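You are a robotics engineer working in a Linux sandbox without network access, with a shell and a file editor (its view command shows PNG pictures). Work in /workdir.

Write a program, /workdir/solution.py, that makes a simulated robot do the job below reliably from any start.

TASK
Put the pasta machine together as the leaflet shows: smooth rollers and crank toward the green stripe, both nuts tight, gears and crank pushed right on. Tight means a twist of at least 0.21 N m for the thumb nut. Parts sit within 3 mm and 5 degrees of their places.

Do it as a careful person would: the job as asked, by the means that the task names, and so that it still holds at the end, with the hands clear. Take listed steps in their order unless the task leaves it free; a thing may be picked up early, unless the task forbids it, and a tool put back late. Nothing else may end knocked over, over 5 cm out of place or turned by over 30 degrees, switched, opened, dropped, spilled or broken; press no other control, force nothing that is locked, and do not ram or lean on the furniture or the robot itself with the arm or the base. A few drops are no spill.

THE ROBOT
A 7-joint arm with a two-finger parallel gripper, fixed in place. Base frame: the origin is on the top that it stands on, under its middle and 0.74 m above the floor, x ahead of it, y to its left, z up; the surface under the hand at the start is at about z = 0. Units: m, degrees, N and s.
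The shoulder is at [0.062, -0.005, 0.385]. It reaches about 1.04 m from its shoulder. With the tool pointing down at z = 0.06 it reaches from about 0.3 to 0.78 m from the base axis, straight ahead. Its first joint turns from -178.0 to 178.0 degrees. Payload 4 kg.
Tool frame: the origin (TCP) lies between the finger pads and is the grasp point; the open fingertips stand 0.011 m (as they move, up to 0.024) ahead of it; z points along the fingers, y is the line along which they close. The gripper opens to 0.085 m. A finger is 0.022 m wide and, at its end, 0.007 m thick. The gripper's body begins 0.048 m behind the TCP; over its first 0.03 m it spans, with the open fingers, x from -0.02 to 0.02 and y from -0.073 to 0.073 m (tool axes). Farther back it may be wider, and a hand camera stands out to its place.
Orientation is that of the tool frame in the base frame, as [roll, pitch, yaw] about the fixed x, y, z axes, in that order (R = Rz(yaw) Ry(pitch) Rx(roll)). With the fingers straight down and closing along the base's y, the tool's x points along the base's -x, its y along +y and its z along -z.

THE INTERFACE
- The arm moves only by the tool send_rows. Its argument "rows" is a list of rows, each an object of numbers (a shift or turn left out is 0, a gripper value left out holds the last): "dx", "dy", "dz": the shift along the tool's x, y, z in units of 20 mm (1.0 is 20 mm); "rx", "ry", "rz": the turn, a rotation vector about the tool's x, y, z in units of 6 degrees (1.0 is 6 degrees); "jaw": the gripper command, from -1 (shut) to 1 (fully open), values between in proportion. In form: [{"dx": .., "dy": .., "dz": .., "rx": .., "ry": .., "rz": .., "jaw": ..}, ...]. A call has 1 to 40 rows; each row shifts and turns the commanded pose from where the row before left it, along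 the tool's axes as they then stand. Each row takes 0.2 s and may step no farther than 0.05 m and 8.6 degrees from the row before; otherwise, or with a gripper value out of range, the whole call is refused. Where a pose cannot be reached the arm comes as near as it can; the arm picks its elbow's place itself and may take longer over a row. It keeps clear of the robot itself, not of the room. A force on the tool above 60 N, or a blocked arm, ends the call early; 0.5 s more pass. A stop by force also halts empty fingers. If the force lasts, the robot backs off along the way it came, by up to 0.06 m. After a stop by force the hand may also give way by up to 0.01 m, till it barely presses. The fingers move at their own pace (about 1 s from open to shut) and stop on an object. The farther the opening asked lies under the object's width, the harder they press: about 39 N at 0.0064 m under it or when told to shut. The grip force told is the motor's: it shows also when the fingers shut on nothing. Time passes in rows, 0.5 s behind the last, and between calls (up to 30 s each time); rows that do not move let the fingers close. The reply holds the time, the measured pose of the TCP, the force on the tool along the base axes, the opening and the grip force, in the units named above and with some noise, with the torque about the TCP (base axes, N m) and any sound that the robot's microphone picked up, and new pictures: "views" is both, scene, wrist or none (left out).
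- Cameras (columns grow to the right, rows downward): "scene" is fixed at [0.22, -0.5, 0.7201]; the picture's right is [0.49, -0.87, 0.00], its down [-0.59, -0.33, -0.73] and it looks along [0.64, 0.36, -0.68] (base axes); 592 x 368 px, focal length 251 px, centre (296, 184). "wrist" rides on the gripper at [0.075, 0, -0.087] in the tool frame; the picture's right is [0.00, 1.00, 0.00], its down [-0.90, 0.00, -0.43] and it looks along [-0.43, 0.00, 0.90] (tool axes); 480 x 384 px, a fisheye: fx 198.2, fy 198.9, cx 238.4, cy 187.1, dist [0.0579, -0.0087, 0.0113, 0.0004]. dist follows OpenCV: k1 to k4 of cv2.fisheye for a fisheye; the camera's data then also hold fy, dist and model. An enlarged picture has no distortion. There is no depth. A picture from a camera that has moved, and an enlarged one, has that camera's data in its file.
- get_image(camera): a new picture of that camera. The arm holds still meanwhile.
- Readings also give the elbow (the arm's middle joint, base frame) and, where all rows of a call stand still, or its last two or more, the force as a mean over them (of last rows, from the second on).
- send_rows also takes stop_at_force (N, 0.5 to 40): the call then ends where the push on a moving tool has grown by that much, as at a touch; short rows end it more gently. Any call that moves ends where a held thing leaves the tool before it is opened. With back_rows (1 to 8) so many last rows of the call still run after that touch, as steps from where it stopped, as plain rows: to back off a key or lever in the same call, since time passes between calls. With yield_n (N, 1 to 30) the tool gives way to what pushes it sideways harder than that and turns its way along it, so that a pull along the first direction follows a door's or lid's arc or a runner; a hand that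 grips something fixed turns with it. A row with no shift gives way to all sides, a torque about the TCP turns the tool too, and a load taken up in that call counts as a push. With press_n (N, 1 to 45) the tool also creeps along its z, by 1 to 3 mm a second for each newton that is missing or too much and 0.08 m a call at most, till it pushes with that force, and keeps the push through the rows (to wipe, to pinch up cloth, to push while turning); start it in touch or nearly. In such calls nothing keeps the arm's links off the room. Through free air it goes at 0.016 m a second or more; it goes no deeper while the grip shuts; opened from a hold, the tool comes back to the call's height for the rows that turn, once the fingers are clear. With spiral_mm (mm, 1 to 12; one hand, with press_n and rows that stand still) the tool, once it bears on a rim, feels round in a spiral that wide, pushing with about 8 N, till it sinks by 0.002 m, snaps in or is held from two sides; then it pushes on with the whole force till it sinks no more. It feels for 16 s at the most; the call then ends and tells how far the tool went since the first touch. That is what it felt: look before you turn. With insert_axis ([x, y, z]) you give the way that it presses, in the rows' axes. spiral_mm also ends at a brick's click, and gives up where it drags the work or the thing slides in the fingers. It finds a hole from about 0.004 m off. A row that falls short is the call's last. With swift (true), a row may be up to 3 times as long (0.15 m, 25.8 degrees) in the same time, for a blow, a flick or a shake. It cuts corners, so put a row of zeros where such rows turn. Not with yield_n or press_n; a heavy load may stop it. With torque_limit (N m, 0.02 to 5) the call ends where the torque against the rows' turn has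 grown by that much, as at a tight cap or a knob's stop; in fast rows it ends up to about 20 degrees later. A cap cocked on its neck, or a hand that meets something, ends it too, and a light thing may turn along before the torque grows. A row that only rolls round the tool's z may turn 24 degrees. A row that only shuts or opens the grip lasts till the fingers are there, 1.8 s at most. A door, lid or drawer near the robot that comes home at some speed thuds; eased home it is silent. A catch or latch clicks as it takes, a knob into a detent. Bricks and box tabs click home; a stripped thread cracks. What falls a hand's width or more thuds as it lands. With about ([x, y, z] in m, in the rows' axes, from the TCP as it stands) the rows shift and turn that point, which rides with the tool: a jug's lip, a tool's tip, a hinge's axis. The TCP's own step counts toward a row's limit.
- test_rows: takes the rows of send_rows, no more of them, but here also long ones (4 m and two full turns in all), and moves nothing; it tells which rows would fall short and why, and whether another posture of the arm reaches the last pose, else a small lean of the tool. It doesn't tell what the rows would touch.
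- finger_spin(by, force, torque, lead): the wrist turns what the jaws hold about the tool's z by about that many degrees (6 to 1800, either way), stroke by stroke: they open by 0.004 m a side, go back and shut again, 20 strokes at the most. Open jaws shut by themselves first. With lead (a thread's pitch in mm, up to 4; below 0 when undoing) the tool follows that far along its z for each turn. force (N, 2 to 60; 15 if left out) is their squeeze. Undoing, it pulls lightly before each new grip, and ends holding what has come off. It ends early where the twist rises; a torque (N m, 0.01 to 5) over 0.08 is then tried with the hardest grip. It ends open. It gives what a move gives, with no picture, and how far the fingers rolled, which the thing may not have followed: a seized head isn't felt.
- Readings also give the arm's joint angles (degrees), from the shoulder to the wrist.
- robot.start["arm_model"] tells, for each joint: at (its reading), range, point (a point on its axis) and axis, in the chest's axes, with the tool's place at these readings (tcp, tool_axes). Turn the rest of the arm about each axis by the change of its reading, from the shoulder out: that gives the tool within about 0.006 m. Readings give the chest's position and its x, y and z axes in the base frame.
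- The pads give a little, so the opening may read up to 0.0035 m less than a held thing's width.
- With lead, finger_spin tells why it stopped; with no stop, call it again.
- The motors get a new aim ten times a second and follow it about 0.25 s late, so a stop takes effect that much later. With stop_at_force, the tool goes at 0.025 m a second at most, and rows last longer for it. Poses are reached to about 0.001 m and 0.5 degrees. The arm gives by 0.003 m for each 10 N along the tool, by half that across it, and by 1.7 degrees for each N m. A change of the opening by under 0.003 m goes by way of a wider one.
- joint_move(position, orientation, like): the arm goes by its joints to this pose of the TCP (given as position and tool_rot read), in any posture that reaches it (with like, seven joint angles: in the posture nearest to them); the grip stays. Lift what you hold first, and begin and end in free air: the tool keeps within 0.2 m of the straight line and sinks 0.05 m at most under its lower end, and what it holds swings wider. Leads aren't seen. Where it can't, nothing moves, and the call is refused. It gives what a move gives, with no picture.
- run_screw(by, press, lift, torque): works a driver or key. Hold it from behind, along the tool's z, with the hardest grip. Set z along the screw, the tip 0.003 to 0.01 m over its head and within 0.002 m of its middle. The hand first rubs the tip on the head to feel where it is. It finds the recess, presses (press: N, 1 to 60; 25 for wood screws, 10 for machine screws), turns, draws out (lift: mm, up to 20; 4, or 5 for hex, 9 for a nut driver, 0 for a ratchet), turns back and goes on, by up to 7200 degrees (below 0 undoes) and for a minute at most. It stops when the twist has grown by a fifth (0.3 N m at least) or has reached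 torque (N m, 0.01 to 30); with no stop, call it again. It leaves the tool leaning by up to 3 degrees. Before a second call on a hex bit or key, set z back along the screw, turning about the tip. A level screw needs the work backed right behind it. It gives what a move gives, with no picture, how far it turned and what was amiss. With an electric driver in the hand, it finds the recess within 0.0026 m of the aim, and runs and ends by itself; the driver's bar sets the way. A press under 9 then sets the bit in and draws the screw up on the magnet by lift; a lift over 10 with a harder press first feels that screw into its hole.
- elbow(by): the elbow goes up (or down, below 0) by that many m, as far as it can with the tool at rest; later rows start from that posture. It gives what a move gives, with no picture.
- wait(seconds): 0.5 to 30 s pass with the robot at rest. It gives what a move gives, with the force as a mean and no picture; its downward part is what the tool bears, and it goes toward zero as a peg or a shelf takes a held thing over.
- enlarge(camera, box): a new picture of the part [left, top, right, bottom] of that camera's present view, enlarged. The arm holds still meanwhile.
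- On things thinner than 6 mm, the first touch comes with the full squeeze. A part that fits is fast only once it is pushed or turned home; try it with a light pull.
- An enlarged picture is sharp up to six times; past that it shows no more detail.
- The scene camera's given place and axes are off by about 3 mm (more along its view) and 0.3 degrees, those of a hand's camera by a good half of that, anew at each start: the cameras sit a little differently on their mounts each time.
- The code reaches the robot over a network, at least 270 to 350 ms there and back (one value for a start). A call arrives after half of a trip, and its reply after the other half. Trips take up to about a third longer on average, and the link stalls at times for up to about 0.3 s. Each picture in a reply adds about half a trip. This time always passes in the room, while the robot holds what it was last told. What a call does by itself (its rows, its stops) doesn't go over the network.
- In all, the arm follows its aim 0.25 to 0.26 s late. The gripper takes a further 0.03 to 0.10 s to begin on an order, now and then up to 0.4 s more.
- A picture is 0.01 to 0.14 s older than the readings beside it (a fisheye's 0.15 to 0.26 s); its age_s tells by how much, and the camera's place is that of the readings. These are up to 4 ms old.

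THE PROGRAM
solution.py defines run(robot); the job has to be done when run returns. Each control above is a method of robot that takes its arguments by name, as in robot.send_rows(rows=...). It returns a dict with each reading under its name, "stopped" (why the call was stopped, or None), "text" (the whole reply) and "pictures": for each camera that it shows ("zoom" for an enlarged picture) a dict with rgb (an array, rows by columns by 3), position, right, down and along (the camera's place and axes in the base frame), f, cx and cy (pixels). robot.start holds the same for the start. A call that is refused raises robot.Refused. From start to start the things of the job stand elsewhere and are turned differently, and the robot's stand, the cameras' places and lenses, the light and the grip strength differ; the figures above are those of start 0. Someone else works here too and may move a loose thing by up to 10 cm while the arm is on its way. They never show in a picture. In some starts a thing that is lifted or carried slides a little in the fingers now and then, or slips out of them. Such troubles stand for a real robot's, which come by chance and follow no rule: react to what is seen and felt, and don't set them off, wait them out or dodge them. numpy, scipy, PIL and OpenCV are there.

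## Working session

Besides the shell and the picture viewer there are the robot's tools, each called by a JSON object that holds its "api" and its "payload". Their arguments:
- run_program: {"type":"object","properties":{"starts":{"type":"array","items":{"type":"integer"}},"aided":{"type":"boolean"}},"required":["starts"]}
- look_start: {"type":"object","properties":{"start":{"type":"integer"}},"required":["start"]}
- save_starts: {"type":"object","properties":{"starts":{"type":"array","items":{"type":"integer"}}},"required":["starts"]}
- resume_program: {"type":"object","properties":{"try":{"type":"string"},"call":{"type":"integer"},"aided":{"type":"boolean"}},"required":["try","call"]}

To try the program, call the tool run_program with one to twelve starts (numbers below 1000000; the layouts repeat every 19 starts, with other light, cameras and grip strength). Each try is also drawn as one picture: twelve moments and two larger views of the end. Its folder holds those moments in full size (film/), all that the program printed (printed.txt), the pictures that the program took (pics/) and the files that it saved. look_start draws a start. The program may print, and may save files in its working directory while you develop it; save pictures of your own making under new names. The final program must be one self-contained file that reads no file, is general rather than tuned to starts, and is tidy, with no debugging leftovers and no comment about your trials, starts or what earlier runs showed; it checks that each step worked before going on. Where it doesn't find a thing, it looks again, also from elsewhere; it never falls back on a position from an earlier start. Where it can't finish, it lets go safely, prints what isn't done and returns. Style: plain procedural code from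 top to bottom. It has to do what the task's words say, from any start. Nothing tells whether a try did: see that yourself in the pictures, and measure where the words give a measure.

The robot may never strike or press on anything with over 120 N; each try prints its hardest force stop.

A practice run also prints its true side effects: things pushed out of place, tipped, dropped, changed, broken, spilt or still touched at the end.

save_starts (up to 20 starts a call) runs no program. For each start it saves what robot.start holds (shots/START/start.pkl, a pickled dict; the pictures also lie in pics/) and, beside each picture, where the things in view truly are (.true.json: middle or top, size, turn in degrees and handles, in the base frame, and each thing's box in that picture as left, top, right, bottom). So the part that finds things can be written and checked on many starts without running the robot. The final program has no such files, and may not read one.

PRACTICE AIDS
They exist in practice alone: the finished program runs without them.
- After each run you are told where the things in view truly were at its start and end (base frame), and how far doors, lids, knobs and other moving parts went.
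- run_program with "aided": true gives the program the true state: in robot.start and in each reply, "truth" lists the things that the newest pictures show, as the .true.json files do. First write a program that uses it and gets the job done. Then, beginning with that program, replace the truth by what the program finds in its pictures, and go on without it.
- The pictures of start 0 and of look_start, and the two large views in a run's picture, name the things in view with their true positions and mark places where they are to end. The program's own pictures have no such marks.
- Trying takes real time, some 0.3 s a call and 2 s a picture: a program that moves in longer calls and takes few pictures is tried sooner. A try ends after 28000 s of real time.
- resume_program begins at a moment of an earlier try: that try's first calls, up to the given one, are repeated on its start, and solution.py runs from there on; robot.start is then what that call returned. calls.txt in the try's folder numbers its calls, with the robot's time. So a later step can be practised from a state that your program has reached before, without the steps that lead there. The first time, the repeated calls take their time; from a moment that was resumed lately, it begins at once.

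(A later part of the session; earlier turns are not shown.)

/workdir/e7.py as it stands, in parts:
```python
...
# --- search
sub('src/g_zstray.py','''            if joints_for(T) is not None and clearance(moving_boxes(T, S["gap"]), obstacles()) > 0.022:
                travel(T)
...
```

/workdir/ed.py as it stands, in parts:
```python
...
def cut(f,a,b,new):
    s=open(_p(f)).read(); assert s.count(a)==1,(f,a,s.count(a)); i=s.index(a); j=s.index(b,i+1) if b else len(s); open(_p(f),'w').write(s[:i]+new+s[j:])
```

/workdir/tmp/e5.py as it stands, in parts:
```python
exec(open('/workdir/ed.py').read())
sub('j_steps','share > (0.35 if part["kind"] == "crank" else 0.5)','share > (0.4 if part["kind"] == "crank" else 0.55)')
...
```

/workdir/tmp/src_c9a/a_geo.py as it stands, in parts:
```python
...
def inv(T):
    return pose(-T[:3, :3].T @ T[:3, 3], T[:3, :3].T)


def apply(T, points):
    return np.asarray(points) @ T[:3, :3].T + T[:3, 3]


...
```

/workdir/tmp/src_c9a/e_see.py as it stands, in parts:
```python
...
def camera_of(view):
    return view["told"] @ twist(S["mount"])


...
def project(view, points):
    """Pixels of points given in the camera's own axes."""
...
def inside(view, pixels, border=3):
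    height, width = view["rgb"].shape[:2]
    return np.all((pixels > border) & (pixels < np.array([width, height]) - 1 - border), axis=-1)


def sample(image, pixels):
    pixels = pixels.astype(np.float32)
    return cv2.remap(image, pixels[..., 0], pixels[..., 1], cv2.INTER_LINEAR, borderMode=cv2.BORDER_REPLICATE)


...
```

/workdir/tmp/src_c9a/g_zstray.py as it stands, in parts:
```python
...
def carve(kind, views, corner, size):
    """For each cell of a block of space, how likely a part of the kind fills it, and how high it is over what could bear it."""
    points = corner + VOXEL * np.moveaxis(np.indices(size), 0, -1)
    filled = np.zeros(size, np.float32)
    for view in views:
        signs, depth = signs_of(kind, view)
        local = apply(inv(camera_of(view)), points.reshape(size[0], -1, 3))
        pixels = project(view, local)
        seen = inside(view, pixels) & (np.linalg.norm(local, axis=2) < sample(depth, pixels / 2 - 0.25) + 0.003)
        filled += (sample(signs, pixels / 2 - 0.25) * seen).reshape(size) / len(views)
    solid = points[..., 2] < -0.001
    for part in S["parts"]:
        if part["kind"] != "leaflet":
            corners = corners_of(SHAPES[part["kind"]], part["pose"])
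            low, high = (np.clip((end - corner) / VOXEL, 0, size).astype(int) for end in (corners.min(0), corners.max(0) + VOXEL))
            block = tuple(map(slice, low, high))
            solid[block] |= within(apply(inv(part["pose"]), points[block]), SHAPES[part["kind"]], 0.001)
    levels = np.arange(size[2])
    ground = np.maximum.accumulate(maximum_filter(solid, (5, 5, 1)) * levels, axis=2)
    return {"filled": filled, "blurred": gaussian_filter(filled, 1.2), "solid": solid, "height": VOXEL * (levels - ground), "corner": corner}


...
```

```bash
cd /workdir && cat src/h_plan.py src/c_arm.py
```

```text
# ---------------------------------------------------------------- choosing how to hold a part
# A grasp is the tool's pose in the part's axes, with the width held and a cost.
# It tilts about the line along which the fingers close, and leans across that line.

TILTS = (0, 10, -10, 20, -20, 30, -30, 38, -38, 45, -45, 52, -52)
BACK, OPEN, FLOOR = 0.06, 0.008, 1.6
BOTH_WAYS = (np.eye(4), turn(Z, 180))
PAD = np.stack(np.meshgrid(span(0.011, 0.001), [0], np.arange(-0.03, 0.0005, 0.001)), -1).reshape(-1, 3)


def grasp(cost, width, tip):
    return {"cost": cost, "width": width * MM, "pose": tip @ shift(z=-fingertip(width * MM))}


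def pinch(cost, width, x, y, yaw, tilt, low, high, lean=0):
    """A grasp on two flat sides, with the pads bearing between two heights round x, y (mm)."""
    G = turn(Z, yaw) @ turn(X, lean) @ DOWN @ turn(Y, tilt)
    pad = apply(G, PAD)
    rise = low * MM - pad[:, 2].min() + abs(G[2, 1]) * ((width * MM + OPEN) / 2 + 0.007)
    bearing = pad[pad[:, 2] + rise <= max(high * MM, pad[:, 2].min() + rise)].mean(0)
    return [grasp(cost + abs(tilt) + 4 * abs(lean), width, shift(x * MM - bearing[0], y * MM - bearing[1], rise) @ G)]


def clasp(cost, width, x, y, yaw, tilt, past, lean=0):
    """A grasp on something round that lies along x, with the fingertips about so many mm past its axis, if there is one."""
    radius = width / 2 * MM
    G = turn(Z, yaw) @ DOWN @ turn(Y, tilt)
    pad = apply(G, PAD)
    slant = 0.008 * abs(G[0, 2])
    deep = min(past * MM + slant, radius - FLOOR * MM - (radius + OPEN / 2 + 0.007) * abs(np.sin(np.radians(lean))))
    if deep < 0.0035 + slant / 2:
        return []
    rise = -deep - pad[:, 2].min()
    bearing = pad[np.abs(pad[:, 2] + rise) < 0.001].mean(0)
    tip = shift(x * MM, y * MM, radius) @ turn(X, lean) @ shift(-bearing[0], 0, rise) @ G
    return [grasp(cost + abs(tilt) + abs(lean), width, tip)]


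def tipping(cost, yaw, tilt):
    """A slanting grasp on a gear that keeps the fingers off the table, lying as well as on its rim."""
    G = DOWN @ turn(Y, tilt)
    sine, cosine = np.abs(G[[0, 2], 2])
    tip = shift(np.sign(G[0, 2]) * (12 - FLOOR - 11 * cosine) * MM, 0, (FLOOR + 11 * sine) * MM)
    return dict(grasp(cost, 24, turn(Z, yaw) @ tip @ G), lying=ON_RIM @ turn(Z, 180 * (G[0, 2] < 0) - yaw))


def by_cost(ways):
    return sorted(ways, key=lambda way: way["cost"])


def grasps(kind):
    """The ways to hold a part so that it can be fitted, the cheapest first."""
    ways = []
    for tilt in TILTS:
        for yaw in (0, 180):
            if kind == "frame":
                ways += pinch(0, 16, 0, 0, yaw + 90, tilt, 100, 124) + pinch(8, 16, 0, 0, yaw + 90, tilt, 108, 124)
            elif kind == "bar":
                ways += pinch(0, 16, 0, 0, yaw + 90, tilt, 14.8, 22.5)
            elif kind == "tie":
                ways += pinch(0, 18, 0, 0, yaw, tilt, FLOOR, 10)
            elif kind == "chute":
                for x in (0, -12, 12, -24, 24):
                    ways += pinch(abs(x), 12, x, 0, yaw, tilt, 47, 62)
            elif kind in ("smooth", "grooved"):
                for lean in (0, -9, 9):
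                    ways += clasp(0, 24, 0, 0, yaw, tilt, 6, lean) + clasp(2, 24, 0, 0, yaw, tilt, 4, lean)
            elif kind == "nut" and tilt == 0:
                for more in range(0, 180, 18):
                    ways += pinch(0, 27.7, 0, 0, yaw + more, tilt, 3, 14)
            elif kind == "wheel" and tilt == 0:
                ways += clasp(0, 24, -11.5, 0, yaw, 0, 5) + clasp(0, 24, 11.5, 0, yaw, 0, 5)
            elif family(kind) == "crank" and (-tilt if yaw else tilt) in (0, 10, 20):
                ways += clasp(0 if tilt else 18, 20, 60, 70 if kind == "crank" else -70, yaw, tilt, 6)
    return by_cost(ways)


def shifting_grasps(kind):
    """All the ways to hold a part that only has to go to another spot of the table."""
    sides = {"tie": (18, 0, 1.3, 10), "bar": (16, 90, 10, 22.5), "frame": (16, 90, 100, 124)}
    ways = grasps(kind)
    for tilt in TILTS:
        for yaw in (0, 180):
            if kind in sides:
                width, turned, low, high = sides[kind]
                for lean in (6, -6, 11, -11):
                    ways += pinch(40, width, 0, 0, yaw + turned, tilt, low, high, lean)
                for x in (-25, 25) * (kind == "tie"):
                    ways += pinch(30, width, x, 0, yaw, tilt, FLOOR, high)
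            elif kind in ("nut", "gear"):
                for more in range(0, 180, 18):
                    ways += pinch(0, 27.7 if kind == "nut" else 24, 0, 0, yaw + more, tilt, FLOOR, 14)
            elif kind == "wheel":
                ways += clasp(0, 24, 0, 0, yaw, tilt, 6) + pinch(5, 14, 0, 0, yaw + 90, tilt, 6, 22)
            elif family(kind) == "crank":
                side = 1 if kind == "crank" else -1
                for y in (25, 35, 45):
                    ways += pinch(abs(y - 35) / 3, 5, 25.5, side * y, yaw + 90, tilt, 4, 16.5)
                for x, y in ((5, 0), (10, 0), (48, 70), (64, 70)):
                    ways += clasp(5, 20, x, side * y, yaw, tilt, 6)
            elif kind in ("smooth", "grooved"):
                for x, lean in ((-25, 0), (25, 0), (0, 14), (0, -14)):
                    ways += clasp(20, 24, x, 0, yaw, tilt, 6, lean)
    return by_cost(ways)


# Where a part that lies anyhow can be held: width, closing line, the axis that it is round about (if any), region.
ROLLER_SITES = [(24, Y, X, box((-45, 45), (0, 0), (12, 12)))]
SITES = {"frame": [(16, X, None, box((0, 0), (-62, 62), (18, 124)))]
         + [(width, Y, None, box((-7, 7), (y, y), (30, 80))) for width, y in ((24, 0), (24, 0), (14, -55), (14, 55))],
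         "chute": [(12, Y, None, box((-50, 50), (0, 0), (48, 62)))], "smooth": ROLLER_SITES, "grooved": ROLLER_SITES,
         "bar": [(16, X, None, box((0, 0), (-50, 50), (14, 25)))]
         + [(width, Y, None, box((-9, 9), (y, y), (-2, 12))) for width, y in ((51.6, 0), (32.6, -34.5), (32.6, 34.5))],
         "tie": [(18, Y, None, box((-60, 60), (0, 0), (1, 9))), (10, Z, None, box((-60, 60), (-7, 7), (5, 5)))],
         "nut": [(27.7, Y, Z, box((0, 0), (0, 0), (2, 12))), (14, Z, None, box((-12, 12), (-12, 12), (7, 7)))],
         "gear": [(24, Y, Z, box((0, 0), (0, 0), (2, 12))), (14, Z, None, box((-10, 10), (-10, 10), (7, 7)))],
         "crank": [(5, X, None, box((25.5, 25.5), (15, 55), (5, 15))), (13, Z, None, box((25.5, 25.5), (15, 55), (10, 10))),
                   (20, Y, X, box((36, 74), (70, 70), (10, 10))), (20, Y, X, box((4, 18), (0, 0), (10, 10)))]}


def resting(kind, axis, angles):
    """Poses in which a part, turned by each angle about the axis, just touches the table under its middle."""
    poses = [turned_in_place(kind, UPRIGHT, turn(axis, angle)) for angle in angles]
    return [shift(z=-corners_of(SHAPES[kind], T)[:, 2].min()) @ T for T in poses]


def ways_to_rest(kind):
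    """The kinds as which a part can be laid on the table, the most useful first, each with the poses to let it go in."""
    if kind in ("smooth", "grooved"):
        return [(kind, [turned_in_place(kind, UPRIGHT, turn(X, roll)) for roll in range(-60, 61, 10)])]
    if kind == "gear":
        return [("wheel", [ON_RIM @ turn(Z, spin) for spin in range(0, 360, 10)]), (kind, resting(kind, X, (0, 180)))]
    if kind == "crank":
        return [(kind, [UPRIGHT]), ("crank over", [CRANK_OVER])]
    angles = {"bar": (0, 0, 12, -12), "tie": (0, 0, 180, 180, 45, -45, 135, -135), "nut": (0, 180)}.get(kind, [0])
    return [(kind, resting(kind, Y if kind == "bar" else X, angles))]


def holds_from_any_side(kind, T, rests):
    """Grasps on a part that lies anyhow, each with a pose in which it can be let go, the cheapest first."""
    shape = SHAPES[kind]
    body = np.vstack([body_points(kind, 0)[:1500], outline(shape, Z, 0.0015)[0]])
    holds = []
    for _ in range(40000):
        width, closing, axis, region = SITES[kind][RANDOM.integers(len(SITES[kind]))]
        rest = rests[RANDOM.integers(len(rests))]
        spin, swing, aside, deep = RANDOM.uniform([0, 0, -0.007, 0.0035], [360, 360, 0.007, 0.011])
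        axes = (UPRIGHT if axis is None else turn(axis, spin))[:3, :3] @ np.roll(np.eye(3), closing.argmax() - 1, 0)
        tip = pose(RANDOM.uniform(*region), axes) @ turn(Y, swing) @ shift(aside, 0, deep)
        slants = np.degrees(np.arccos(np.clip([-place[2] @ tip[:, 2] for place in (T, rest)], -1, 1)))
        if slants.max() > (85 if kind in ("frame", "chute") else 60):
            continue
        way = grasp(np.hypot(*slants) * 0.7, width, tip)
        fingers = np.array(finger_boxes(way["width"] + OPEN))
        higher = max(FLOOR * MM - corners_of({"boxes": fingers}, rest @ way["pose"])[:, 2].min(), 0)
        bearing = np.all([within(apply(tip, PAD + Y * side * (width / 2 - 1.2) * MM), shape, 0) for side in (-1, 1)], axis=0)
        if higher > 0.014 or bearing.sum() < 25:
            continue
        points = apply(inv(way["pose"]), body)[:, None]
        fingers = np.vstack([finger_boxes(way["width"] + OPEN / 2), hand_boxes(way["width"] + OPEN)[-6:]])
        if np.all((points > fingers[:, 0] - 0.001) & (points < fingers[:, 1] + 0.001), axis=2).any():
            continue
        lever = np.linalg.norm(apply(tip, PAD[bearing].mean(0)) - body[:1500].mean(0))
        cost = way["cost"] + 2500 / bearing.sum() + 700 * lever + 3000 * higher + 10 * (np.abs(rest[2, :3]).max() < 0.9)
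        holds += [dict(way, cost=cost, pose=way["pose"] @ turned, lying=shift(z=higher) @ rest) for turned in BOTH_WAYS]
        if len(holds) > 1500:
            break
    clear = [hold for hold in holds if corners_of({"boxes": hand_boxes(hold["width"])}, hold["lying"] @ hold["pose"])[:, 2].min() > 0.001]
    return by_cost(clear)


def astride_fin():
    """Poses and openings with which the fingers stand loosely on both sides of the chute's fin, the least slanting first."""
    for lean in (0, 15, -15, 22, -22, 29, -29, 36, -36):
        gap, slope = 0.024 + abs(lean) * 0.0002, np.radians(lean)
        for tilt in (0, 15, -15, 30, -30):
            height = 0.044 + gap / 2 * abs(np.sin(slope)) + 0.011 * abs(np.sin(np.radians(tilt)))
            for yaw in (0, 180):
                tip = shift(0, 0.006 * np.tan(slope), height) @ turn(X, lean) @ turn(Z, yaw) @ DOWN @ turn(Y, tilt)
                yield tip @ shift(z=-fingertip(gap)), gap


def room_for(poses, gap, world):
    """The least clearance of the empty hand at the poses, or -1 where the arm cannot take one of them."""
    if any(joints_for(T) is None for T in poses):
        return -1
    room = 0.04
    for T in poses:
        room = min(room, clearance(moving_boxes(T, gap, False), world))
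        if room < 0.001:
            break
    return room


def room_to_pick(kind, place, way, world):
    T = place @ way["pose"]
    way_in = [T, T @ shift(z=-0.015), T @ shift(z=-0.035), T @ shift(z=-BACK), shift(z=0.025) @ T]
    room = room_for(way_in, way["width"] + OPEN, world)
    if room < 0.001 or "lying" in way or family(kind) not in ("chute", "crank"):
        return room
    return min(room, clearance(placed(T, hand_boxes(way["width"] + OPEN)), placed(place, SHAPES[kind]["boxes"])))


def room_to_put(goal, hold, world):
    T = goal["pose"] @ hold.get("lying", np.eye(4)) @ hold["pose"]
    way = [shift(*(goal["entry"] * k)) @ T for k in (1, 0.5, 0.15, 0)] + [shift(*move) @ T for move in goal.get("onward", [])[::3]]
    return room_for(way + [way[-1] @ shift(z=-0.02), way[-1] @ shift(z=-0.04)], hold["width"] + 0.006, world)


def best_way(part, ways, goals):
    """The cheapest grasp and goal with room at both ends, or None."""
    world = obstacles(part)
    pairs = sorted((way["cost"] + goal["cost"], i, j) for i, way in enumerate(ways) for j, goal in enumerate(goals))
    at_pick, best = {}, None
    for cost, i, j in pairs:
        if best is not None and cost >= best[0]:
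            break
        if i not in at_pick:
            at_pick[i] = room_to_pick(part["kind"], part["pose"], ways[i], world)
        if at_pick[i] < 0.001:
            continue
        room = room_to_put(goals[j], ways[i], world)
        if room >= 0.001:
            ends = part["pose"], goals[j]["pose"] @ ways[i].get("lying", np.eye(4))
            first, last = (joints_for(T @ ways[i]["pose"]) for T in ends)
            cost += max(0.003 - min(room, at_pick[i]), 0) * 2000
            cost += (max(abs(first[6]), abs(last[6]), 130) - 130) / 8 + 25 - min(first[5], last[5], 25)
            if best is None or cost < best[0]:
                best = cost, ways[i], dict(goals[j], pose=ends[1], spot=goals[j]["pose"])
    return None if best is None else best[1:]


def can_pick(kind, place, ways, world):
    return any(room_to_pick(kind, place, way, world) >= 0.001 for way in ways)


def suited(kind, goals, world):
    """The cheaper grasps with which a part can be brought to one of the goals."""
    ways = []
    for way in grasps(kind):
        if ways and way["cost"] > ways[0]["cost"] + 25:
            break
        if any(room_to_put(goal, way, world) >= 0.001 for goal in goals):
            ways.append(way)
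    return ways


def goal_at(x, y, z, turned, entry, cost=0.0):
    """A place on the machine (mm, its axes) and the way back out of it, from where the part is brought in."""
    return {"pose": S["machine"] @ shift(x * MM, y * MM, z * MM) @ turned, "cost": cost,
            "entry": S["machine"][:3, :3] @ np.array(entry) * MM}


def room_on_table(points, world):
    """How far each point of the table is from the nearest thing and from the table's edges."""
    x, y, z = np.moveaxis(apply(inv(S["table"]), points), -1, 0)
    room = np.min([y + 0.245, 0.35 - y, 0.575 - np.abs(x)], axis=0)
    for middle, axes, half in zip(*world):
        if middle[2] > 0:
            beyond = np.abs((points - middle * [1, 1, 0]) @ axes.T) - half
            room = np.minimum(room, np.linalg.norm(np.maximum(beyond, 0), axis=-1))
    return room


def way_to_free_spot(part, holds, kind, ways, world):
    """One of the holds, and a goal on the open table from which the part, then of that kind, can be taken in one of the ways."""
    around = obstacles(part)
    holds = [hold for hold in holds if room_to_pick(part["kind"], part["pose"], hold, around) >= 0.001]
    if not holds or not ways:
        return None
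    near = part["pose"][:3, 3]
    x, y = np.meshgrid(span(0.6, 0.005), span(0.36, 0.005))
    room = room_on_table(apply(S["table"], np.dstack([x, y, 0 * x])), world).astype(np.float32)
    rim = apply(holds[0].get("lying", UPRIGHT), outline(SHAPES[part["kind"]], Z, 0.01)[0]) * [1, 1, 0]
    spots = np.stack(np.meshgrid(span(0.52, 0.02), span(0.26, 0.02), [0]), -1).reshape(-1, 3)
    middles = apply(S["table"], spots)
    out = np.linalg.norm(middles[:, :2] - SHOULDER[:2], axis=1)
    options = []
    for yaw in range(0, 360, 30):
        points = spots[:, None] + apply(turn(Z, yaw), rim - rim.mean(0))
        least = sample(room, (points[..., :2] + [0.6, 0.36]) / 0.005).min(1)
        costs = 250 * np.maximum(0.07 - least, 0) + 40 * np.abs(out - 0.46) + 10 * np.linalg.norm(middles - near, axis=1)
        options += [(costs[i], yaw, i) for i in np.nonzero((least > 0.012) & (out > 0.26) & (out < 0.7))[0]]
    goals, tried = [], []
    for cost, yaw, i in sorted(options):
        if len(goals) == 30 or len(tried) == 900:
            break
        if all(yaw != other or np.linalg.norm(spots[i] - spot) > 0.05 for other, spot in tried):
            tried.append((yaw, spots[i]))
            goal = {"pose": S["table"] @ flat(*spots[i, :2], yaw) @ shift(*-rim.mean(0)), "entry": Z * 0.03, "cost": cost}
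            if can_pick(kind, goal["pose"], ways, world) and any(room_to_put(goal, hold, around) >= 0.001 for hold in holds):
                goals.append(goal)
    return best_way(part, holds, goals)


# ---------------------------------------------------------------- the arm

SHOULDER = np.array([0.06, 0.0, 0.385])
UPPER_ARM, FOREARM, HAND = 0.4208, 0.3143, 0.3096
JOINT_LOW = np.array([-115, -15, -170, 16, -120, 10, -163])
JOINT_HIGH = np.array([86, 120, 170, 142, 120, 113, 163])
CAMERA = pose([0.075, 0, -0.087], [[0, -0.9021, -0.4315], [1, 0, 0], [0, -0.4315, 0.9021]])


def joints_for(T, slack=0):
    """Elbow-up joint angles for a tool pose, or None where it is out of easy reach."""
    w = T[:3, 3] - HAND * T[:3, 2] - SHOULDER
    d = np.linalg.norm(w)
    if not 0.2 < d < UPPER_ARM + FOREARM:
        return None
    j1 = np.degrees(np.arctan2(w[1], w[0]))
    j2 = 90 - np.degrees(np.arcsin(w[2] / d) + np.arccos((UPPER_ARM**2 + d * d - FOREARM**2) / (2 * UPPER_ARM * d)))
    j4 = 180 - np.degrees(np.arccos((UPPER_ARM**2 + FOREARM**2 - d * d) / (2 * UPPER_ARM * FOREARM)))
    W = (turn(Z, j1) @ turn(Y, j2 + j4))[:3, :3].T @ T[:3, :3]
    j5 = -np.degrees(np.arctan2(W[1, 2], W[0, 2]))
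    j6 = np.degrees(np.arccos(np.clip(W[2, 2], -1, 1)))
    j7 = np.degrees(np.arctan2(W[2, 1], W[2, 0]))
    q = np.array([j1, j2, 0, j4, j5, j6, j7])
    slack = slack * np.array([1, 1, 1, 1, 4, 1, 1])
    return q if np.all((q > JOINT_LOW - slack) & (q < JOINT_HIGH + slack)) else None


def tool_at(q):
    T = shift(*SHOULDER) @ turn(Z, q[0]) @ turn(Y, q[1]) @ shift(z=UPPER_ARM) @ turn(Z, -q[2])
    T = T @ turn(Y, q[3]) @ shift(z=FOREARM) @ turn(Z, -q[4]) @ turn(Y, q[5])
    return T @ turn(Z, 180 - q[6]) @ shift(z=HAND)


def note(reply):
    """Keep the readings of a reply."""
    S["reply"] = reply
    S["tool"] = pose(reply["position"], Rotation.from_euler("xyz", reply["tool_rot"], degrees=True).as_matrix())
    S["gap"] = reply["finger_gap"]
    S["force"] = np.array(reply["contact_force"])
    S["joints"] = np.array(reply["joint angles"])
    trace(reply)
    return reply


def rows_between(A, B, step, swing):
    distance, angle = apart(A, B)
    n = int(max(1, np.ceil(distance / step), np.ceil(angle / swing)))
    d = untwist(inv(A) @ B)
    rows = []
    for i in range(n):
        move = Rotation.from_rotvec(-d[3:] * i / n).apply(d[:3]) / n / 0.02
        spin = np.degrees(d[3:]) / n / 6
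        rows.append(dict(zip(("dx", "dy", "dz", "rx", "ry", "rz"), np.r_[move, spin].tolist())))
    return rows


def send(rows, **options):
    for i in range(0, len(rows), 40):
        reply = note(S["robot"].send_rows(rows=rows[i:i + 40], **options))
        if reply["stopped"]:
            break
    return reply["stopped"]


def follow(poses, step=0.04, swing=8.0, rest=0, **options):
    """Go through the poses in straight lines; returns why the arm stopped early, if it did."""
    rows = []
    for A, B in zip([S["tool"]] + poses[:-1], poses):
        rows += rows_between(A, B, step, swing)
    return send(rows + [{"dz": 0.0}] * rest, **options)


def holding():
    return -0.004 < S["gap"] - S["width"] < 0.0025


def still_holding():
    if S["held"] and not holding():
        raise Dropped("it slipped from the fingers")


def set_gap(gap):
    return send([{"jaw": float(np.clip(gap / 0.0425 - 1, -1, 1))}])
```

```bash
cd /workdir && cat src/d_travel.py; sed -n 1,110p src/g_survey.py; cat tmp/t2.py; cat t21.py; cat dry.py
```

```text
# ---------------------------------------------------------------- moving among the things

TABLE = box((-1500, 1500), (-1500, 1500), (-100, 0))
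STAND = [box((-92, 122), (-132, 227), (0, 102)), box((8, 112), (-52, 52), (0, 450)), box((-100, -10), (125, 215), (0, 1200))]
# In the machine's axes: the table's top, and the room beside and behind it, which the hand stays out of.
TABLE_TOP = box((-590, 590), (-255, 380), (-30, 0))
BEYOND = [box((670 * side, 900 * side), (-700, 700), (0, 900)) for side in (-1, 1)] + [box((-700, 700), (480, 900), (0, 350))]


def obstacles(without=None, floor=0.0, kinds=SHAPES):
    """All that the hand keeps clear of; loose things count as a little larger than they are."""
    groups = [placed(shift(z=floor), [TABLE]), placed(np.eye(4), STAND)] + ([placed(S["table"], BEYOND)] if "table" in S else [])
    for part in S["parts"]:
        if part is not S["held"] and part is not without and part["kind"] in kinds:
            middles, axes, halves = placed(part["pose"], SHAPES[part["kind"]]["boxes"])
            groups.append((middles, axes, halves + (0 if part["fitted"] else 0.002)))
    return joined(groups)


def tallest_loose():
    loose = [part for part in S["parts"] if not part["fitted"] and part is not S["held"] and part["kind"] != "leaflet"]
    return max([corners_of(SHAPES[part["kind"]], part["pose"])[:, 2].max() for part in loose] + [0.0])


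def moving_boxes(T, gap, with_load=True):
    groups = [placed(T, hand_boxes(gap))]
    q = joints_for(T, 30)
    if q is not None:
        elbow = shift(*SHOULDER) @ turn(Z, q[0]) @ turn(Y, q[1]) @ shift(z=UPPER_ARM) @ turn(Y, q[3])
        groups.append(placed(elbow, [box((-48, 48), (-60, 60), (0, 314))]))
    if with_load and S["held"]:
        groups.append(placed(T @ S["grip"], SHAPES[S["held"]["kind"]]["boxes"]))
    return joined(groups)


def lifted(T, height):
    """The pose raised, and moved in or out where the arm would be too short or too tightly folded."""
    T = shift(z=height) @ T
    w = T[:3, 3] - HAND * T[:3, 2] - SHOULDER
    out = np.hypot(w[0], w[1])
    within_reach = np.clip(out, *np.sqrt(np.maximum(np.array([0.27, 0.722]) ** 2 - w[2] ** 2, 0.01)))
    return shift(*w[:2] * (within_reach / out - 1)) @ T if height > 0 else T


def kept_low(path, lowest, gap, world):
    """The path brought down, so that a load is raised only where it has to pass over something."""
    heights = []
    for T in path:
        while T[2, 3] - 0.02 > lowest and joints_for(shift(z=-0.02) @ T) is not None:
            if clearance(moving_boxes(shift(z=-0.02) @ T, gap), world) < 0.022:
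                break
            T = shift(z=-0.02) @ T
        heights.append(T[2, 3])
    heights = maximum_filter(np.r_[heights[:-1], path[-1][2, 3]], 5)
    heights = np.minimum(np.maximum.accumulate(heights), np.maximum.accumulate(heights[::-1])[::-1])
    return [shift(z=min(height - T[2, 3], 0)) @ T for height, T in zip(heights, path)]


def route(A, B, gap):
    """Poses from A to B, along the joints' own way and as low as is safely clear of everything."""
    qa, qb = joints_for(A, 5), joints_for(B, 5)
    if qa is None or qb is None:
        return None
    far = np.linalg.norm(A[:2, 3] - B[:2, 3]) > 0.05
    things, world = obstacles(), obstacles(floor=tallest_loose() * far)
    n = int(np.clip(max(np.abs(qa - qb).max() / 7, apart(A, B)[0] / 0.025), 2, 60))
    level = [tool_at(qa + (qb - qa) * k / n) for k in range(n + 1)]
    ends = min(clearance(moving_boxes(T, gap), things) for T in (A, B))
    best = None
    for rise in np.arange(0, 0.36, 0.025):
        top = min(A[2, 3], B[2, 3]) + rise
        path = [lifted(T, max(top - T[2, 3], 0)) for T in level]
        if any(joints_for(T, 5) is None for T in path):
            continue
        legs = [T @ twist(untwist(inv(T) @ over) * k) for T, over in ((A, path[0]), (B, path[-1])) for k in (0.25, 0.5, 0.75)]
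        if min(clearance(moving_boxes(T, gap), things) for T in legs) < min(ends, 0.003) - 0.002:
            continue
        room = min(clearance(moving_boxes(T, gap), world) for T in path)
        if best is None or room > best[0] + 0.002:
            best = room, path
        if room >= 0.022 or (room >= ends - 0.001 > 0.004 and not far):
            break
    if best is None or best[0] < min(0.008, ends - 0.001):
        return None
    path = kept_low(best[1], min(A[2, 3], B[2, 3]), gap, world) if S["held"] else best[1]
    return [T for T in path if apart(T, A)[0] + apart(T, A)[1] > 1e-4] + [B]


def way_up(T, gap):
    """Poses from a given one to a high one near it with the hand pointing down; if need be, straight by the joints."""
    q, things = joints_for(T, 40), obstacles()
    stops = [] if q is None else [np.array([np.clip(q[0] + swing, -110, 82), 17, 0, 100, 0, 63, np.clip(q[6], -163, 163) * share])
                                  for swing in (0, 25, -25, 50, -50) for share in (0.95, 0.5)]
    least = min(clearance(moving_boxes(T, gap), things), 0.008) - 0.001
    direct = ([tool_at(q + (stop - q) * k / 24) for k in range(1, 25)] for stop in stops)
    direct = (path for path in direct if all(clearance(moving_boxes(U, gap), things) > least for U in path))
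    return next(filter(None, itertools.chain((route(T, tool_at(stop), gap) for stop in stops), direct)), None)


def detour(A, B, gap):
    """Poses from A to B by way of a high pose near each of them."""
    up, down = way_up(A, gap), way_up(B, gap)
    over = up and down and route(up[-1], down[-1], gap)
    return over and up + over + down[-2::-1] + [B]


def swing_to(T, like=None):
    """Go to a pose by the joints, in the elbow-up posture or one like that given; both ends must be well clear."""
    angles = Rotation.from_matrix(T[:3, :3]).as_euler("xyz", degrees=True)
    like = joints_for(T, 8) if like is None else like
    try:
        note(S["robot"].joint_move(position=T[:3, 3].tolist(), orientation=angles.tolist(), like=like.tolist()))
    except S["robot"].Refused as refusal:
        log("refused", refusal)
        return False
    return True


def unflip_wrist():
    """Turn a wrist back that has flipped over: high up and nearly straight, so that the hand hardly swings."""
    high = lifted(S["tool"], max(0.41 - S["tool"][2, 3], 0))
    if min(clearance(moving_boxes(T, 0.085), obstacles()) for T in (high, (S["tool"] + high) / 2)) < 0.003 or follow([high]):
        return
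    log("UNFLIP")
    j5, j7 = np.sign(S["joints"][[4, 6]] + 1e-6)
    azimuth = np.clip(np.degrees(np.arctan2(high[1, 3], high[0, 3])), -30, 30)
    straight = tool_at([azimuth, 10, 0, 100, -40 * j5, 14, -90 * j7])
    swing_to(straight, np.array([azimuth, 10, 0, 100, 140 * j5, -14, 90 * j7]))
    swing_to(straight)


def tidy_arm():
    """Bring the arm back to its elbow-up posture where it has wandered from that."""
    if S["joints"][5] < 0 or abs(S["joints"][4]) > 135:
        unflip_wrist()
    q = joints_for(S["tool"], 45)
    if q is not None and np.abs(q - S["joints"]).max() > 25:
        note(S["robot"].elbow(by=0.3))


def travel(T):
    """Go to a pose over everything that is in the way."""
    for attempt in range(3):
        tidy_arm()
        start, gap = S["tool"], max(S["gap"], 0.012)
        path = route(start, T, gap) or detour(start, T, gap)
        if path is None:
            raise Trouble("no clear way for the hand")
        stopped = follow(path, step=0.035, swing=7.5, rest=1)
        if stopped:
            send([{"dz": 0.0}] * 3)
        elif np.linalg.norm(S["force"]) > 10:
            stopped = "it met something"
            follow(path[-2::-1] + [start], step=0.035, swing=7.5)
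        still_holding()
        if stopped:
            raise Trouble("the hand was stopped on its way: " + stopped)
        distance, angle = apart(S["tool"], T)
        if distance < 0.004 and angle < 2:
            return
    raise Trouble("the hand did not get there")


def settle(T):
    """Work off the error that is left after a move, where it is more than the joints' play."""
    for attempt in range(2):
        distance, angle = apart(S["tool"], T)
        if distance < 0.0008 and angle < 0.6:
            return
        follow([S["tool"] @ twist(untwist(inv(S["tool"]) @ T) * 0.7)], rest=1)


# ---------------------------------------------------------------- finding the loose parts
# The pictures are spread out on a level plane and searched for each part's colour and outline.

CELL = 0.002
COUNTS = {"frame": 2, "chute": 1, "smooth": 2, "grooved": 2, "bar": 2, "tie": 1, "nut": 2, "gear": 4, "crank": 1,
          "leaflet": 1}
# For each kind: the level to look at, its patches (colour, x range, y range or colour, radius), the yaws to try.
LOOKS = {"frame": (120, [("red", (-9, 9), (-62, 62))], range(0, 180, 5)),
         "chute": (4, [("grey", (-64, 64), (-55, 55))], range(0, 180, 5)),
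         "smooth": (12, [("metal", (-71, 71), (-12, 12)), ("metal", (-108, 108), (-4, 4))], range(0, 180, 3)),
         "grooved": (12, [("metal", (-108, 108), (-4, 4)), ("brass", (-71, 71), (-12, 12))], range(0, 180, 3)),
         "bar": (20, [("dull", (-8, 8), (-62, 62))], range(0, 180, 5)),
         "tie": (12, [("metal", (-94, 94), (-9, 9))], range(0, 180, 3)),
         "nut": (12, [("brass", 14), ("hole", 4)], [0]),
         "gear": (12, [("ivory", 11), ("hole", 4)], [0]),
         "wheel": (20, [("ivory", (-7, 7), (-11, 11))], range(0, 180, 15)),
         "crank": (12, [("metal", (0, 28), (-10, 10)), ("metal", (23, 28), (10, 78)), ("any", (28, 78), (60, 80))],
                   range(0, 360, 6)),
         "crank over": (12, [("metal", (0, 28), (-10, 10)), ("metal", (23, 28), (-78, -10)), ("any", (28, 78), (-80, -60))],
                        range(0, 360, 6)),
         "leaflet": (4, [("metal", (-210, 210), (0, 40))], range(-20, 21, 2))}


def open_sight(view):
    """Where a view is not taken up by the hand, the robot's stand or the machine."""
    camera = camera_of(view)
    columns, rows = np.meshgrid(np.arange(0, view["rgb"].shape[1], 4) + 1.5, np.arange(0, view["rgb"].shape[0], 4) + 1.5)
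    rays = np.dstack([(np.dstack([columns, rows]) - view["middle"]) / view["f"], np.ones_like(rows)]).reshape(-1, 3)
    far = apply(camera, 1.5 * unit(rays))
    blocked = behind_hand(view, far) | hidden(far, camera[:3, 3], [box_solid(b) for b in STAND], -0.002)
    for part in S["parts"]:
        if part["fitted"]:
            back = inv(part["pose"])
            blocked |= hidden(apply(back, far), apply(back, camera[:3, 3]), SHAPES[part["kind"]]["solids"], -0.003)
    return cv2.resize(1 - blocked.reshape(rows.shape).astype(np.float32), view["rgb"].shape[1::-1]) > 0.99


def spread_out(views, sights, window, height):
    """The views as one picture of a level plane in the machine's axes, and where that was seen."""
    x, y = np.meshgrid(np.arange(*window[0], CELL), np.arange(*window[1], CELL))
    points = apply(S["table"], np.dstack([x, y, np.full_like(x, height)]))
    total, weights = np.zeros(x.shape + (3,)), np.zeros(x.shape)
    for view, sight in zip(views, sights):
        local = apply(inv(camera_of(view)), points)
        pixels = project(view, local)
        rim = cv2.distanceTransform(np.pad(sight[1:-1, 1:-1], 1).astype(np.uint8), cv2.DIST_L2, 3)
        steep = (camera_of(view)[2, 3] - height) / np.linalg.norm(local, axis=2)
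        weight = np.clip(sample(rim, pixels) / 15, 0, 1) ** 2 * (local[..., 2] > 0.05) * steep**40
        total += weight[..., None] * sample(cv2.GaussianBlur(view["rgb"], (0, 0), 0.7), pixels)
        weights += weight
    return (total / (weights[..., None] + 1e-30)).astype(np.float32), weights > 1e-14


def ramp(value, low, high):
    return np.clip((value - low) / (high - low), 0, 1)


def colours(plan, seen):
    """How well each spot fits each colour, judged against the wood round it."""
    r, g, b = np.moveaxis(np.log(plan + 6), 2, 0)
    tints = np.dstack([r - g, g - b, g])
    warm = seen & (r - b > 0.2) & (r - g < 0.45)
    if "wood" not in S:
        S["wood"] = np.median(tints[warm], axis=0)
    off = np.abs(tints - S["wood"])
    wood = (seen & (off[..., 0] < 0.09) & (off[..., 1] < 0.13)).astype(np.float32)
    share = cv2.blur(wood, (45, 45))[..., None]
    tints = tints - (cv2.blur(tints * wood[..., None], (45, 45)) + 0.01 * S["wood"]) / (share + 0.01)
    redder, yellower, lighter = np.moveaxis(tints * seen[..., None], 2, 0)
    red, grey = ramp(redder, 0.3, 0.6), ramp(-redder - yellower, 0.1, 0.3)
    dark = grey * ramp(-lighter, 0.35, 0.75)
    hole = ramp(cv2.blur(g, (9, 9)) - g, 0.05, 0.3)
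    return {"red": red, "grey": grey, "dark": dark, "metal": grey - 0.6 * dark, "hole": hole, "any": np.ones_like(g),
            "dull": grey * ramp(-lighter, 0, 0.42),
            "brass": ramp(yellower, 0.15, 0.4) * ramp(yellower - redder, 0, 0.2),
            "ivory": ramp(-redder, 0.04, 0.12) * ramp(lighter, -0.35, -0.05)}


def layers_of(views, window):
    """For each level, the colours and the edges in a window of the table."""
    layers = {"corner": np.array(window)[:, 0]}
    sights = [open_sight(view) for view in views]
    for level in (4, 12, 20, 120):
        plan, seen = spread_out(views, sights, window, level * MM)
        edges = edge_field(np.sqrt(plan + 4) * 10) * cv2.erode(seen * 1.0, np.ones((5, 5)))[..., None]
        layers[level] = dict(colours(plan, seen), straight=edges[..., 0], slanted=edges[..., 1], seen=seen)
    layers[120]["red"] *= layers[12]["red"]
    return layers


def stencils(patches, yaw, cell):
    """Weights for each colour (for it inside its patches, against it round the part) and for the outline."""
    half = int((max(np.hypot(np.abs(p[1]).max(), np.abs(p[-1]).max()) for p in patches) + 12) / cell)
    steps = np.arange(-half, half + 1) * cell
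    x, y, _ = np.moveaxis(np.dstack(np.meshgrid(steps, steps, [0])) @ turn(Z, yaw)[:3, :3], 2, 0)
    inner, beyond = {}, np.full(x.shape, 1e3)
    for colour, *size in patches:
        if len(size) == 1:
            out = np.hypot(x, y) - size[0]
        else:
            out = np.maximum(np.maximum(size[0][0] - x, x - size[0][1]), np.maximum(size[1][0] - y, y - size[1][1]))
        inner = {name: np.minimum(weight, ramp(out, -1, 1)) for name, weight in inner.items()}
        inner[colour] = np.maximum(inner.get(colour, 0), ramp(-out, -1, 1))
        beyond = np.minimum(beyond, out)
    rim = ramp(beyond, 1, 3) * ramp(-beyond, -11, -9)
    named = [name for name in inner if name != "any"]
    shares = np.sqrt([inner[name].sum() for name in named])
    tints = {name: share / shares.sum() * (inner[name] / inner[name].sum() - (name != "hole") * rim / rim.sum())
exec(open('lib.py').read())
import resource
P=load('031_start116'); names=list(P)
S['mount']=P['info']['mount']; S['machine']=S['table']=M=P['info']['machine']; S['wood']=P['info']['wood']; S['held']=None
r=[n for n in names if '379_'<=n<='383_z' and 'round' in n]
S['parts']=P[r[0]]['parts']
views=[vw(P[n]) for n in r]
ims=[P[n]['rgb'][:,:,::-1] for n in r[:3]]
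for v in views[:3]:
    s,d=signs_of('bar',v); ims.append(cv2.resize(np.dstack([((s+1)*127).astype(np.uint8)]*3),(480,480)))
sheet(ims,3)
del P
t=time.time(); print(find_fallen('bar',views,apply(M,(0.25,0.11,0.01)))[1],time.time()-t)
# dry test of recovering parts that lie anyhow:  t21.py CASES SEEDS
import sys,warnings; warnings.simplefilter("ignore")
ARGS=sys.argv[1:]; sys.argv=['x']
exec(open('st.py').read())
_forget=forget; LASTF=[]
def forget(part): LASTF.append(part); return _forget(part)
def find_again(kind,spots):
    p=LASTF.pop(); p['fresh']=True; p['tries']=0; S['parts'].append(p); OUT.append('search')
_set_down=set_down
def set_down(goal):
    part=S['held']; _set_down(goal); k=family(part['kind']); T=part['pose']
    if part['astray']:
        side=max(SIDES[k]+[OVER@s for s in SIDES[k]],key=lambda s:s[2,:3]@T[2,:3]+0.1*abs(s[2,2])); T=levelled(k,T,side)
        if k not in('smooth','grooved','nut','gear'): part.update(as_it_lies(k,shift(z=-corners_of(SHAPES[k],T)[:,2].min())@T))
def draw_out(): follow([shift(z=0.03)@S['tool']]); return True
def rest(kind,side):
    T=side; c=corners_of(SHAPES[kind],T); m=(c.min(0)+c.max(0))/2
    return shift(-m[0],-m[1],-c[:,2].min())@T
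CASES={'frame_flat':(0,'frame',shift(z=-0.003)@turn(Y,2.8)@rest('frame',ON_X)),'frame_end':(0,'frame',rest('frame',ON_Y)),'frame_over':(0,'frame',rest('frame',OVER)),
 'bar_over':(7,'bar',rest('bar',OVER)),'bar_side':(7,'bar',rest('bar',ON_X)),'tie_side':(9,'tie',rest('tie',ON_Y)),'nut_rim':(10,'nut',rest('nut',ON_X)),
 'crank_hub':(16,'crank',rest('crank',ON_X)),'crank_over':(16,'crank',rest('crank',OVER)),'gear_tilt':(12,'gear',shift(z=0.004)@turn(X,25)),
 'chute_slope':(2,'chute',shift(z=0.04)@turn(X,130)@shift(z=-0.02))}
ONM={'bar_shafts':(7,'bar',shift(-0.098,0,0.119-0.0135)),'tie_rollers':(9,'tie',shift(0,0.0,0.127)@turn(Z,70)),'nut_rollers':(10,'nut',shift(0.03,-0.034,0.127)),
 'nut_plate':(10,'nut',shift(0.1,0.068,0.01)),'nut_stud':(10,'nut',shift(-0.08,0,0.161)),'roller_chute':(3,'smooth',shift(0,-0.06,0.0)@shift(z=0.012)@turn(Z,0)@shift(y=-0.03,z=-0.012)),
 'roller_top':(3,'smooth',shift(0,-0.008,0.116)@turn(Z,4)),'roller_slot2':(3,'smooth',shift(0,-0.022,0.103)),'gear_plate':(12,'gear',shift(-0.102,0.02,0.014)),
 'gear_by':(12,'gear',shift(-0.125,0.02,0.0)),'crank_by':(16,'crank',shift(0.115,-0.05,0.0)),'chute_top':(2,'chute',shift(0,0,0.124)@turn(Z,20)),'frame_plate':(1,'frame',shift(0.04,0,0.01))}
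def setup_case(i,step,seed):
    layout(i,0)
    for k in range(step):
        kind=BUILD[k][0]; p=min(loose_parts(kind),key=lambda p:apart(p['pose'],S['machine'])[0]); p.update(kind=kind,pose=place_of(k),fitted=True)
names=list(CASES)+list(ONM) if ARGS[0]=='all' else ARGS[0].split(',')
for name in names:
  res=[]
  for seed in eval(ARGS[1]):
    step,kind,T=(CASES|ONM)[name]; rng=np.random.default_rng(seed); i=seed%19
    setup_case(i,step,seed); _forget(loose_parts(kind)[0])
    if name in CASES:
        w=obstacles(); w=tuple(a[1:] for a in w)
        for n in range(99999):
            k=0.3+n/3000; U=S['machine']@flat(rng.uniform(-k,k),rng.uniform(-0.2,0.1),rng.uniform(0,360))@T
            if clearance(placed(U,SHAPES[kind]['boxes']),w)>0.004 and 0.25<np.linalg.norm(U[:2,3]-SHOULDER[:2])<0.7: break
    else: U=S['machine']@T
    part=dict(as_it_lies(kind,U),fresh=True); S['parts'].append(part)
    for o in loose_parts(kind):
        if o is not part: o.update(fitted=True,kind=o['kind'])
    OUT.clear(); t=time.time()
    try: build_step(step); ok='ok'
    except (Trouble,RuntimeError) as e:
        ok='FAIL '+str(e)[:30]
        if '-t' in ARGS: import traceback; traceback.print_exc(); print('\n'.join(OUT))
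    lays=[o.split()[2]+('-' if o.endswith('None') else '') if o.startswith('stage lay') else 's' if o=='search' else o.split()[1]+('-' if o.endswith('None') else '*') for o in OUT if o!='unreachable']
    res.append('%d:%s[%s]%.0fs'%(i,ok,','.join(lays)[:60],time.time()-t))
  print(name,' '.join(res),flush=True)
# dry run of the planner: no physics, no pictures.  python3 dry.py MAINS layouts [seed]
exec(open('tdet.py').read().split("if __name__")[0])
for f in sys.argv[1].split(','): exec(compile(open(f).read(),f,'exec'))
LAY=pickle.load(open('tmp/layouts.pkl','rb'))
KNOWN=[(470.5,-95.5,135),(540.7,-95.5,135),(540.7,95.5,45),(470.5,95.5,45),(540.5,166.5,45),(450,115,180),(450,315,180),(505.5,-60.3,135)]
OUT=[]
VERB='-v' in sys.argv
def log(*a):
    s=' '.join(str(x) for x in a)
    if VERB: print(s)
    elif s.startswith(('stage','TROUBLE','stand None')): OUT.append(s)
def trace(r): pass
def snap(*a,**k): pass
class Fake:
    class Refused(Exception): pass
    def __init__(s): s.T=flat(0.36,0.25,0,0.33)@DOWN; s.gap=s.last=0.085; s.t=0; s.calls=0
    def reply(s,stopped=None):
        q=joints_for(s.T,40); s.calls+=1; s.t+=0.9
        if q is None: OUT.append('unreachable'); q=np.zeros(7)
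        return {'position':s.T[:3,3].copy(),'tool_rot':Rotation.from_matrix(s.T[:3,:3]).as_euler('xyz',degrees=True),'finger_gap':s.gap,'contact_force':[0,0,0],'wrist_torque':[0,0,0],'joint angles':q,'stopped':stopped,'text':''}
    def send_rows(s,rows,**o):
        for r in rows:
            d=np.array([r.get(k,0) for k in('dx','dy','dz')])*0.02
            s.T=s.T@twist(np.r_[d,np.radians(6)*np.array([r.get(k,0) for k in('rx','ry','rz')])])
            s.t+=max(0.2,np.linalg.norm(d)/0.025 if 'stop_at_force' in o else 0)
            if 'jaw' in r:
                s.gap=(r['jaw']+1)*0.0425; s.t+=0.6
                if r['jaw']==-1: s.gap=max(s.last-OPEN,0)
                s.last=s.gap
        return s.reply()
    def elbow(s,by): return s.reply()
    def joint_move(s,position,orientation,like): s.T=pose(position,Rotation.from_euler('xyz',orientation,degrees=True).as_matrix()); OUT.append('JOINTMOVE'); return s.reply()
    def finger_spin(s,**k): s.gap=0.042; return s.reply('the twist at the wrist rose to the torque asked for')
def photograph(*a,**k): S['robot'].t+=1; return {}
def refine(part,*a,**k): S['aim']=part; return 0.9
def fit_close(kind,T,*a): S["aim"]={"kind":kind}; return T,0.9
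def seen_in_place(part): return True
def locate_machine(): pass
def recover(mishap): raise RuntimeError(str(mishap))
def find_again(*a): raise Trouble('find_again')
_push=push_home
def push_home(*a): _push(*a); return True
_spin=tighten
def tighten(*a): S['robot'].z=a[1][2,3]; return _spin(*a)
def check_grip(): S['robot'].t+=1; return False
def look_again(part):
    return look_at_table(middle_of(part)*[1,1,0],0.19,0.38)
def survey(*a): OUT.append('SURVEY')
def layout(i,seed=0):
    M,P=LAY[i]; M=min((flat(x*MM,y*MM,a) for x,y,a in KNOWN),key=lambda K:apart(K,M)[0]+apart(K,M)[1]/100)
    S.clear(); S.update(held=None,mount=np.zeros(6),machine=M,table=M,robot=Fake())
    S['parts']=[{'kind':'base','pose':M,'fitted':True},{'kind':'leaflet','pose':M@shift(y=0.2),'fitted':False}]+[{'kind':k,'pose':T,'fitted':False} for k,T in P]
    rng=np.random.default_rng(seed*100+i)
    def free(kind,T,skip=None,gap=0.02):
        m=apply(inv(M),corners_of(SHAPES[kind],T))
        return m[:,1].min()>-0.25 and clearance(footprint(kind,T),joined([placed(np.eye(4),STAND)]+[footprint(p['kind'],p['pose']) for p in S['parts'] if p is not skip]))>gap
    for k in range(300):
        if (k or not seed) and clearance(footprint('leaflet',S['parts'][1]['pose']),joined([footprint(p['kind'],p['pose']) for p in S['parts'][2:]]))>0.005: break
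        S['parts'][1]['pose']=M@shift(rng.uniform(-0.12,0.1),rng.uniform(0.15,0.24))@turn(Z,rng.uniform(-8,8))
    while True:
        T=M@shift(rng.uniform(-0.25,0.25),rng.uniform(-0.22,0.1))
        if free('nut',T): break
    S['parts'].append({'kind':'nut','pose':T,'fitted':False})
    if seed:
        for p in [S['parts'][j] for j in rng.permutation(np.arange(2,len(S['parts'])))[:5]]:
            for k in range(50):
                a=rng.uniform(0,6.28); r=rng.uniform(0.03,0.1); T=shift(r*np.cos(a),r*np.sin(a))@p['pose']@turn(Z,rng.uniform(-15,15))
                if free(p['kind'],T,p,0.015): p['pose']=T; break
    for p in S['parts']: p['astray']=False
    note(S['robot'].reply())
if __name__=='__main__':
  for i in eval(sys.argv[2]):
    layout(i,int(sys.argv[3]) if len(sys.argv)>3 and sys.argv[3].isdigit() else 0); OUT.clear(); t=time.time(); res=[]
    for name,step in STEPS[1:-1]:
        n=len(OUT); t1=time.time()
        try: step()
        except (Trouble,RuntimeError) as e: OUT.append('TROUBLE %s'%e); S['held']=None
        if len(OUT)>n: res.append(name+': '+'; '.join(dict.fromkeys(o if VERB else (o[:6]+o.split()[1]+(' None' if o.endswith('None') else '') if o.startswith('stage') else o) for o in OUT[n:])))
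        if time.time()-t1>8: res.append('%s slow %.0f'%(name,time.time()-t1))
    print(i,'cpu %.0f sim %.0f calls %d'%(time.time()-t,S['robot'].t,S['robot'].calls),' | '.join(res),flush=True)
```

```bash
cd /workdir && cat > tmp/e1.py <<'EOF'
exec(open('/workdir/ed.py').read())
cut('g_zstray','''        local = apply(inv(camera_of(view)), points.reshape(size[0], -1, 3))''','''    solid = points[..., 2] < -0.001''',
'''        for total, cells in zip(filled, points):
            local = apply(inv(camera_of(view)), cells)
            pixels = project(view, local)
            seen = inside(view, pixels) & (np.linalg.norm(local, axis=2) < sample(depth, pixels / 2 - 0.25) + 0.003)
            total += sample(signs, pixels / 2 - 0.25) * seen / len(views)
''')
EOF
cat ed.py; python3 tmp/e1.py; sed -n '/^def carve/,/^def body_points/p' src/g_zstray.py; grep -n "class " -A2 src/a_geo.py; grep -n "def camera_of" -A6 src/e_see.py; cat lib.py; ls tries | tail -5; ls
```

```text
def _p(f): return '/workdir/'+f if f.endswith('.py') else '/workdir/src/'+f+'.py'
def sub(f,a,b):
    s=open(_p(f)).read(); assert s.count(a)==1,(f,a[:80],s.count(a)); open(_p(f),'w').write(s.replace(a,b))
def cut(f,a,b,new):
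    s=open(_p(f)).read(); assert s.count(a)==1,(f,a,s.count(a)); i=s.index(a); j=s.index(b,i+1) if b else len(s); open(_p(f),'w').write(s[:i]+new+s[j:])
def carve(kind, views, corner, size):
    """For each cell of a block of space, how likely a part of the kind fills it, and how high it is over what could bear it."""
    points = corner + VOXEL * np.moveaxis(np.indices(size), 0, -1)
    filled = np.zeros(size, np.float32)
    for view in views:
        signs, depth = signs_of(kind, view)
        for total, cells in zip(filled, points):
            local = apply(inv(camera_of(view)), cells)
            pixels = project(view, local)
            seen = inside(view, pixels) & (np.linalg.norm(local, axis=2) < sample(depth, pixels / 2 - 0.25) + 0.003)
            total += sample(signs, pixels / 2 - 0.25) * seen / len(views)
    solid = points[..., 2] < -0.001
    for part in S["parts"]:
        if part["kind"] != "leaflet":
            corners = corners_of(SHAPES[part["kind"]], part["pose"])
            low, high = (np.clip((end - corner) / VOXEL, 0, size).astype(int) for end in (corners.min(0), corners.max(0) + VOXEL))
            block = tuple(map(slice, low, high))
            solid[block] |= within(apply(inv(part["pose"]), points[block]), SHAPES[part["kind"]], 0.001)
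    levels = np.arange(size[2])
    ground = np.maximum.accumulate(maximum_filter(solid, (5, 5, 1)) * levels, axis=2)
    return {"filled": filled, "blurred": gaussian_filter(filled, 1.2), "solid": solid, "height": VOXEL * (levels - ground), "corner": corner}


def body_points(kind, shrink):
18:class Trouble(Exception):
19-    """A step did not work."""
20-
--
22:class Dropped(Trouble):
23-    """The part has left the fingers."""
24-
19:def camera_of(view):
20-    return view["told"] @ twist(S["mount"])
21-
22-
23-def tool_of(view):
24-    return view["told"] @ inv(CAMERA)
25-
import glob,pickle,sys,time
for f in sorted(glob.glob('/workdir/src/[a-z]_*.py'))+['/workdir/src/dbg.py']:
    exec(compile(open(f).read(),f,'exec'))
def log(*a): print(*a)
def load(prefix):
    run=sorted(glob.glob('/workdir/runs/%s*'%prefix))[-1]
    return pickle.load(open(run+'/pics.pkl','rb'))
def vw(p):
    S['gap']=p.get('gap',0.085); return view_of(p)
def overlay(v,items,sc=2,gain=1.3,crop=None):
    im=cv2.resize(np.clip(v['rgb'][:,:,::-1]*gain,0,255).astype(np.uint8),None,fx=sc,fy=sc,interpolation=cv2.INTER_CUBIC)
    for k,T in items:
        pts,d=visible_edges(SHAPES[k],T,v,step=0.003)
        for u in project(v,apply(inv(camera_of(v))@T,pts)):
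            cv2.circle(im,(int(round((u[0]+.5)*sc-.5)),int(round((u[1]+.5)*sc-.5))),1,(0,255,0),-1)
    return im
def sheet(ims,cols):
    ims=list(ims); h=max(i.shape[0] for i in ims); w=max(i.shape[1] for i in ims)
    ims=[np.pad(i,((0,h-i.shape[0]),(0,w-i.shape[1]),(0,0))) for i in ims]
    while len(ims)%cols: ims.append(np.zeros_like(ims[0]))
    cv2.imwrite('/workdir/tmp/a.png',np.vstack([np.hstack(ims[j:j+cols]) for j in range(0,len(ims),cols)]))
ck.py
dall.sh
dims.py
dl.py
draw.py
dry.py
e.py
e1.py
e2.py
e3.py
e4.py
e5.py
e6.py
e7.py
e8.py
e9.py
ed.py
fin.py
kin.py
lg.sh
lib.py
m1.py
mk.py
mk.sh
mont.py
pics
runs
sheet.py
shots
show.py
solution.py
src
st.py
start0
t1.py
t10.py
t11.py
t12.py
t13.py
t14.py
t15.py
t16.py
t17.py
t17.sh
t2.py
t20.py
t21.py
t3.py
t4.py
t5.py
t6.py
t7.py
t8.py
t9.py
tcal.py
tcal2.py
tdet.py
theld.py
tlay.py
tmp
tplan.py
vis.py
x0.py
x1.py
x2.py
x3.py
x4.py
x5.py
x6.py
x9.py
xlib.pyls: cannot access 'tries': No such file or directory
```

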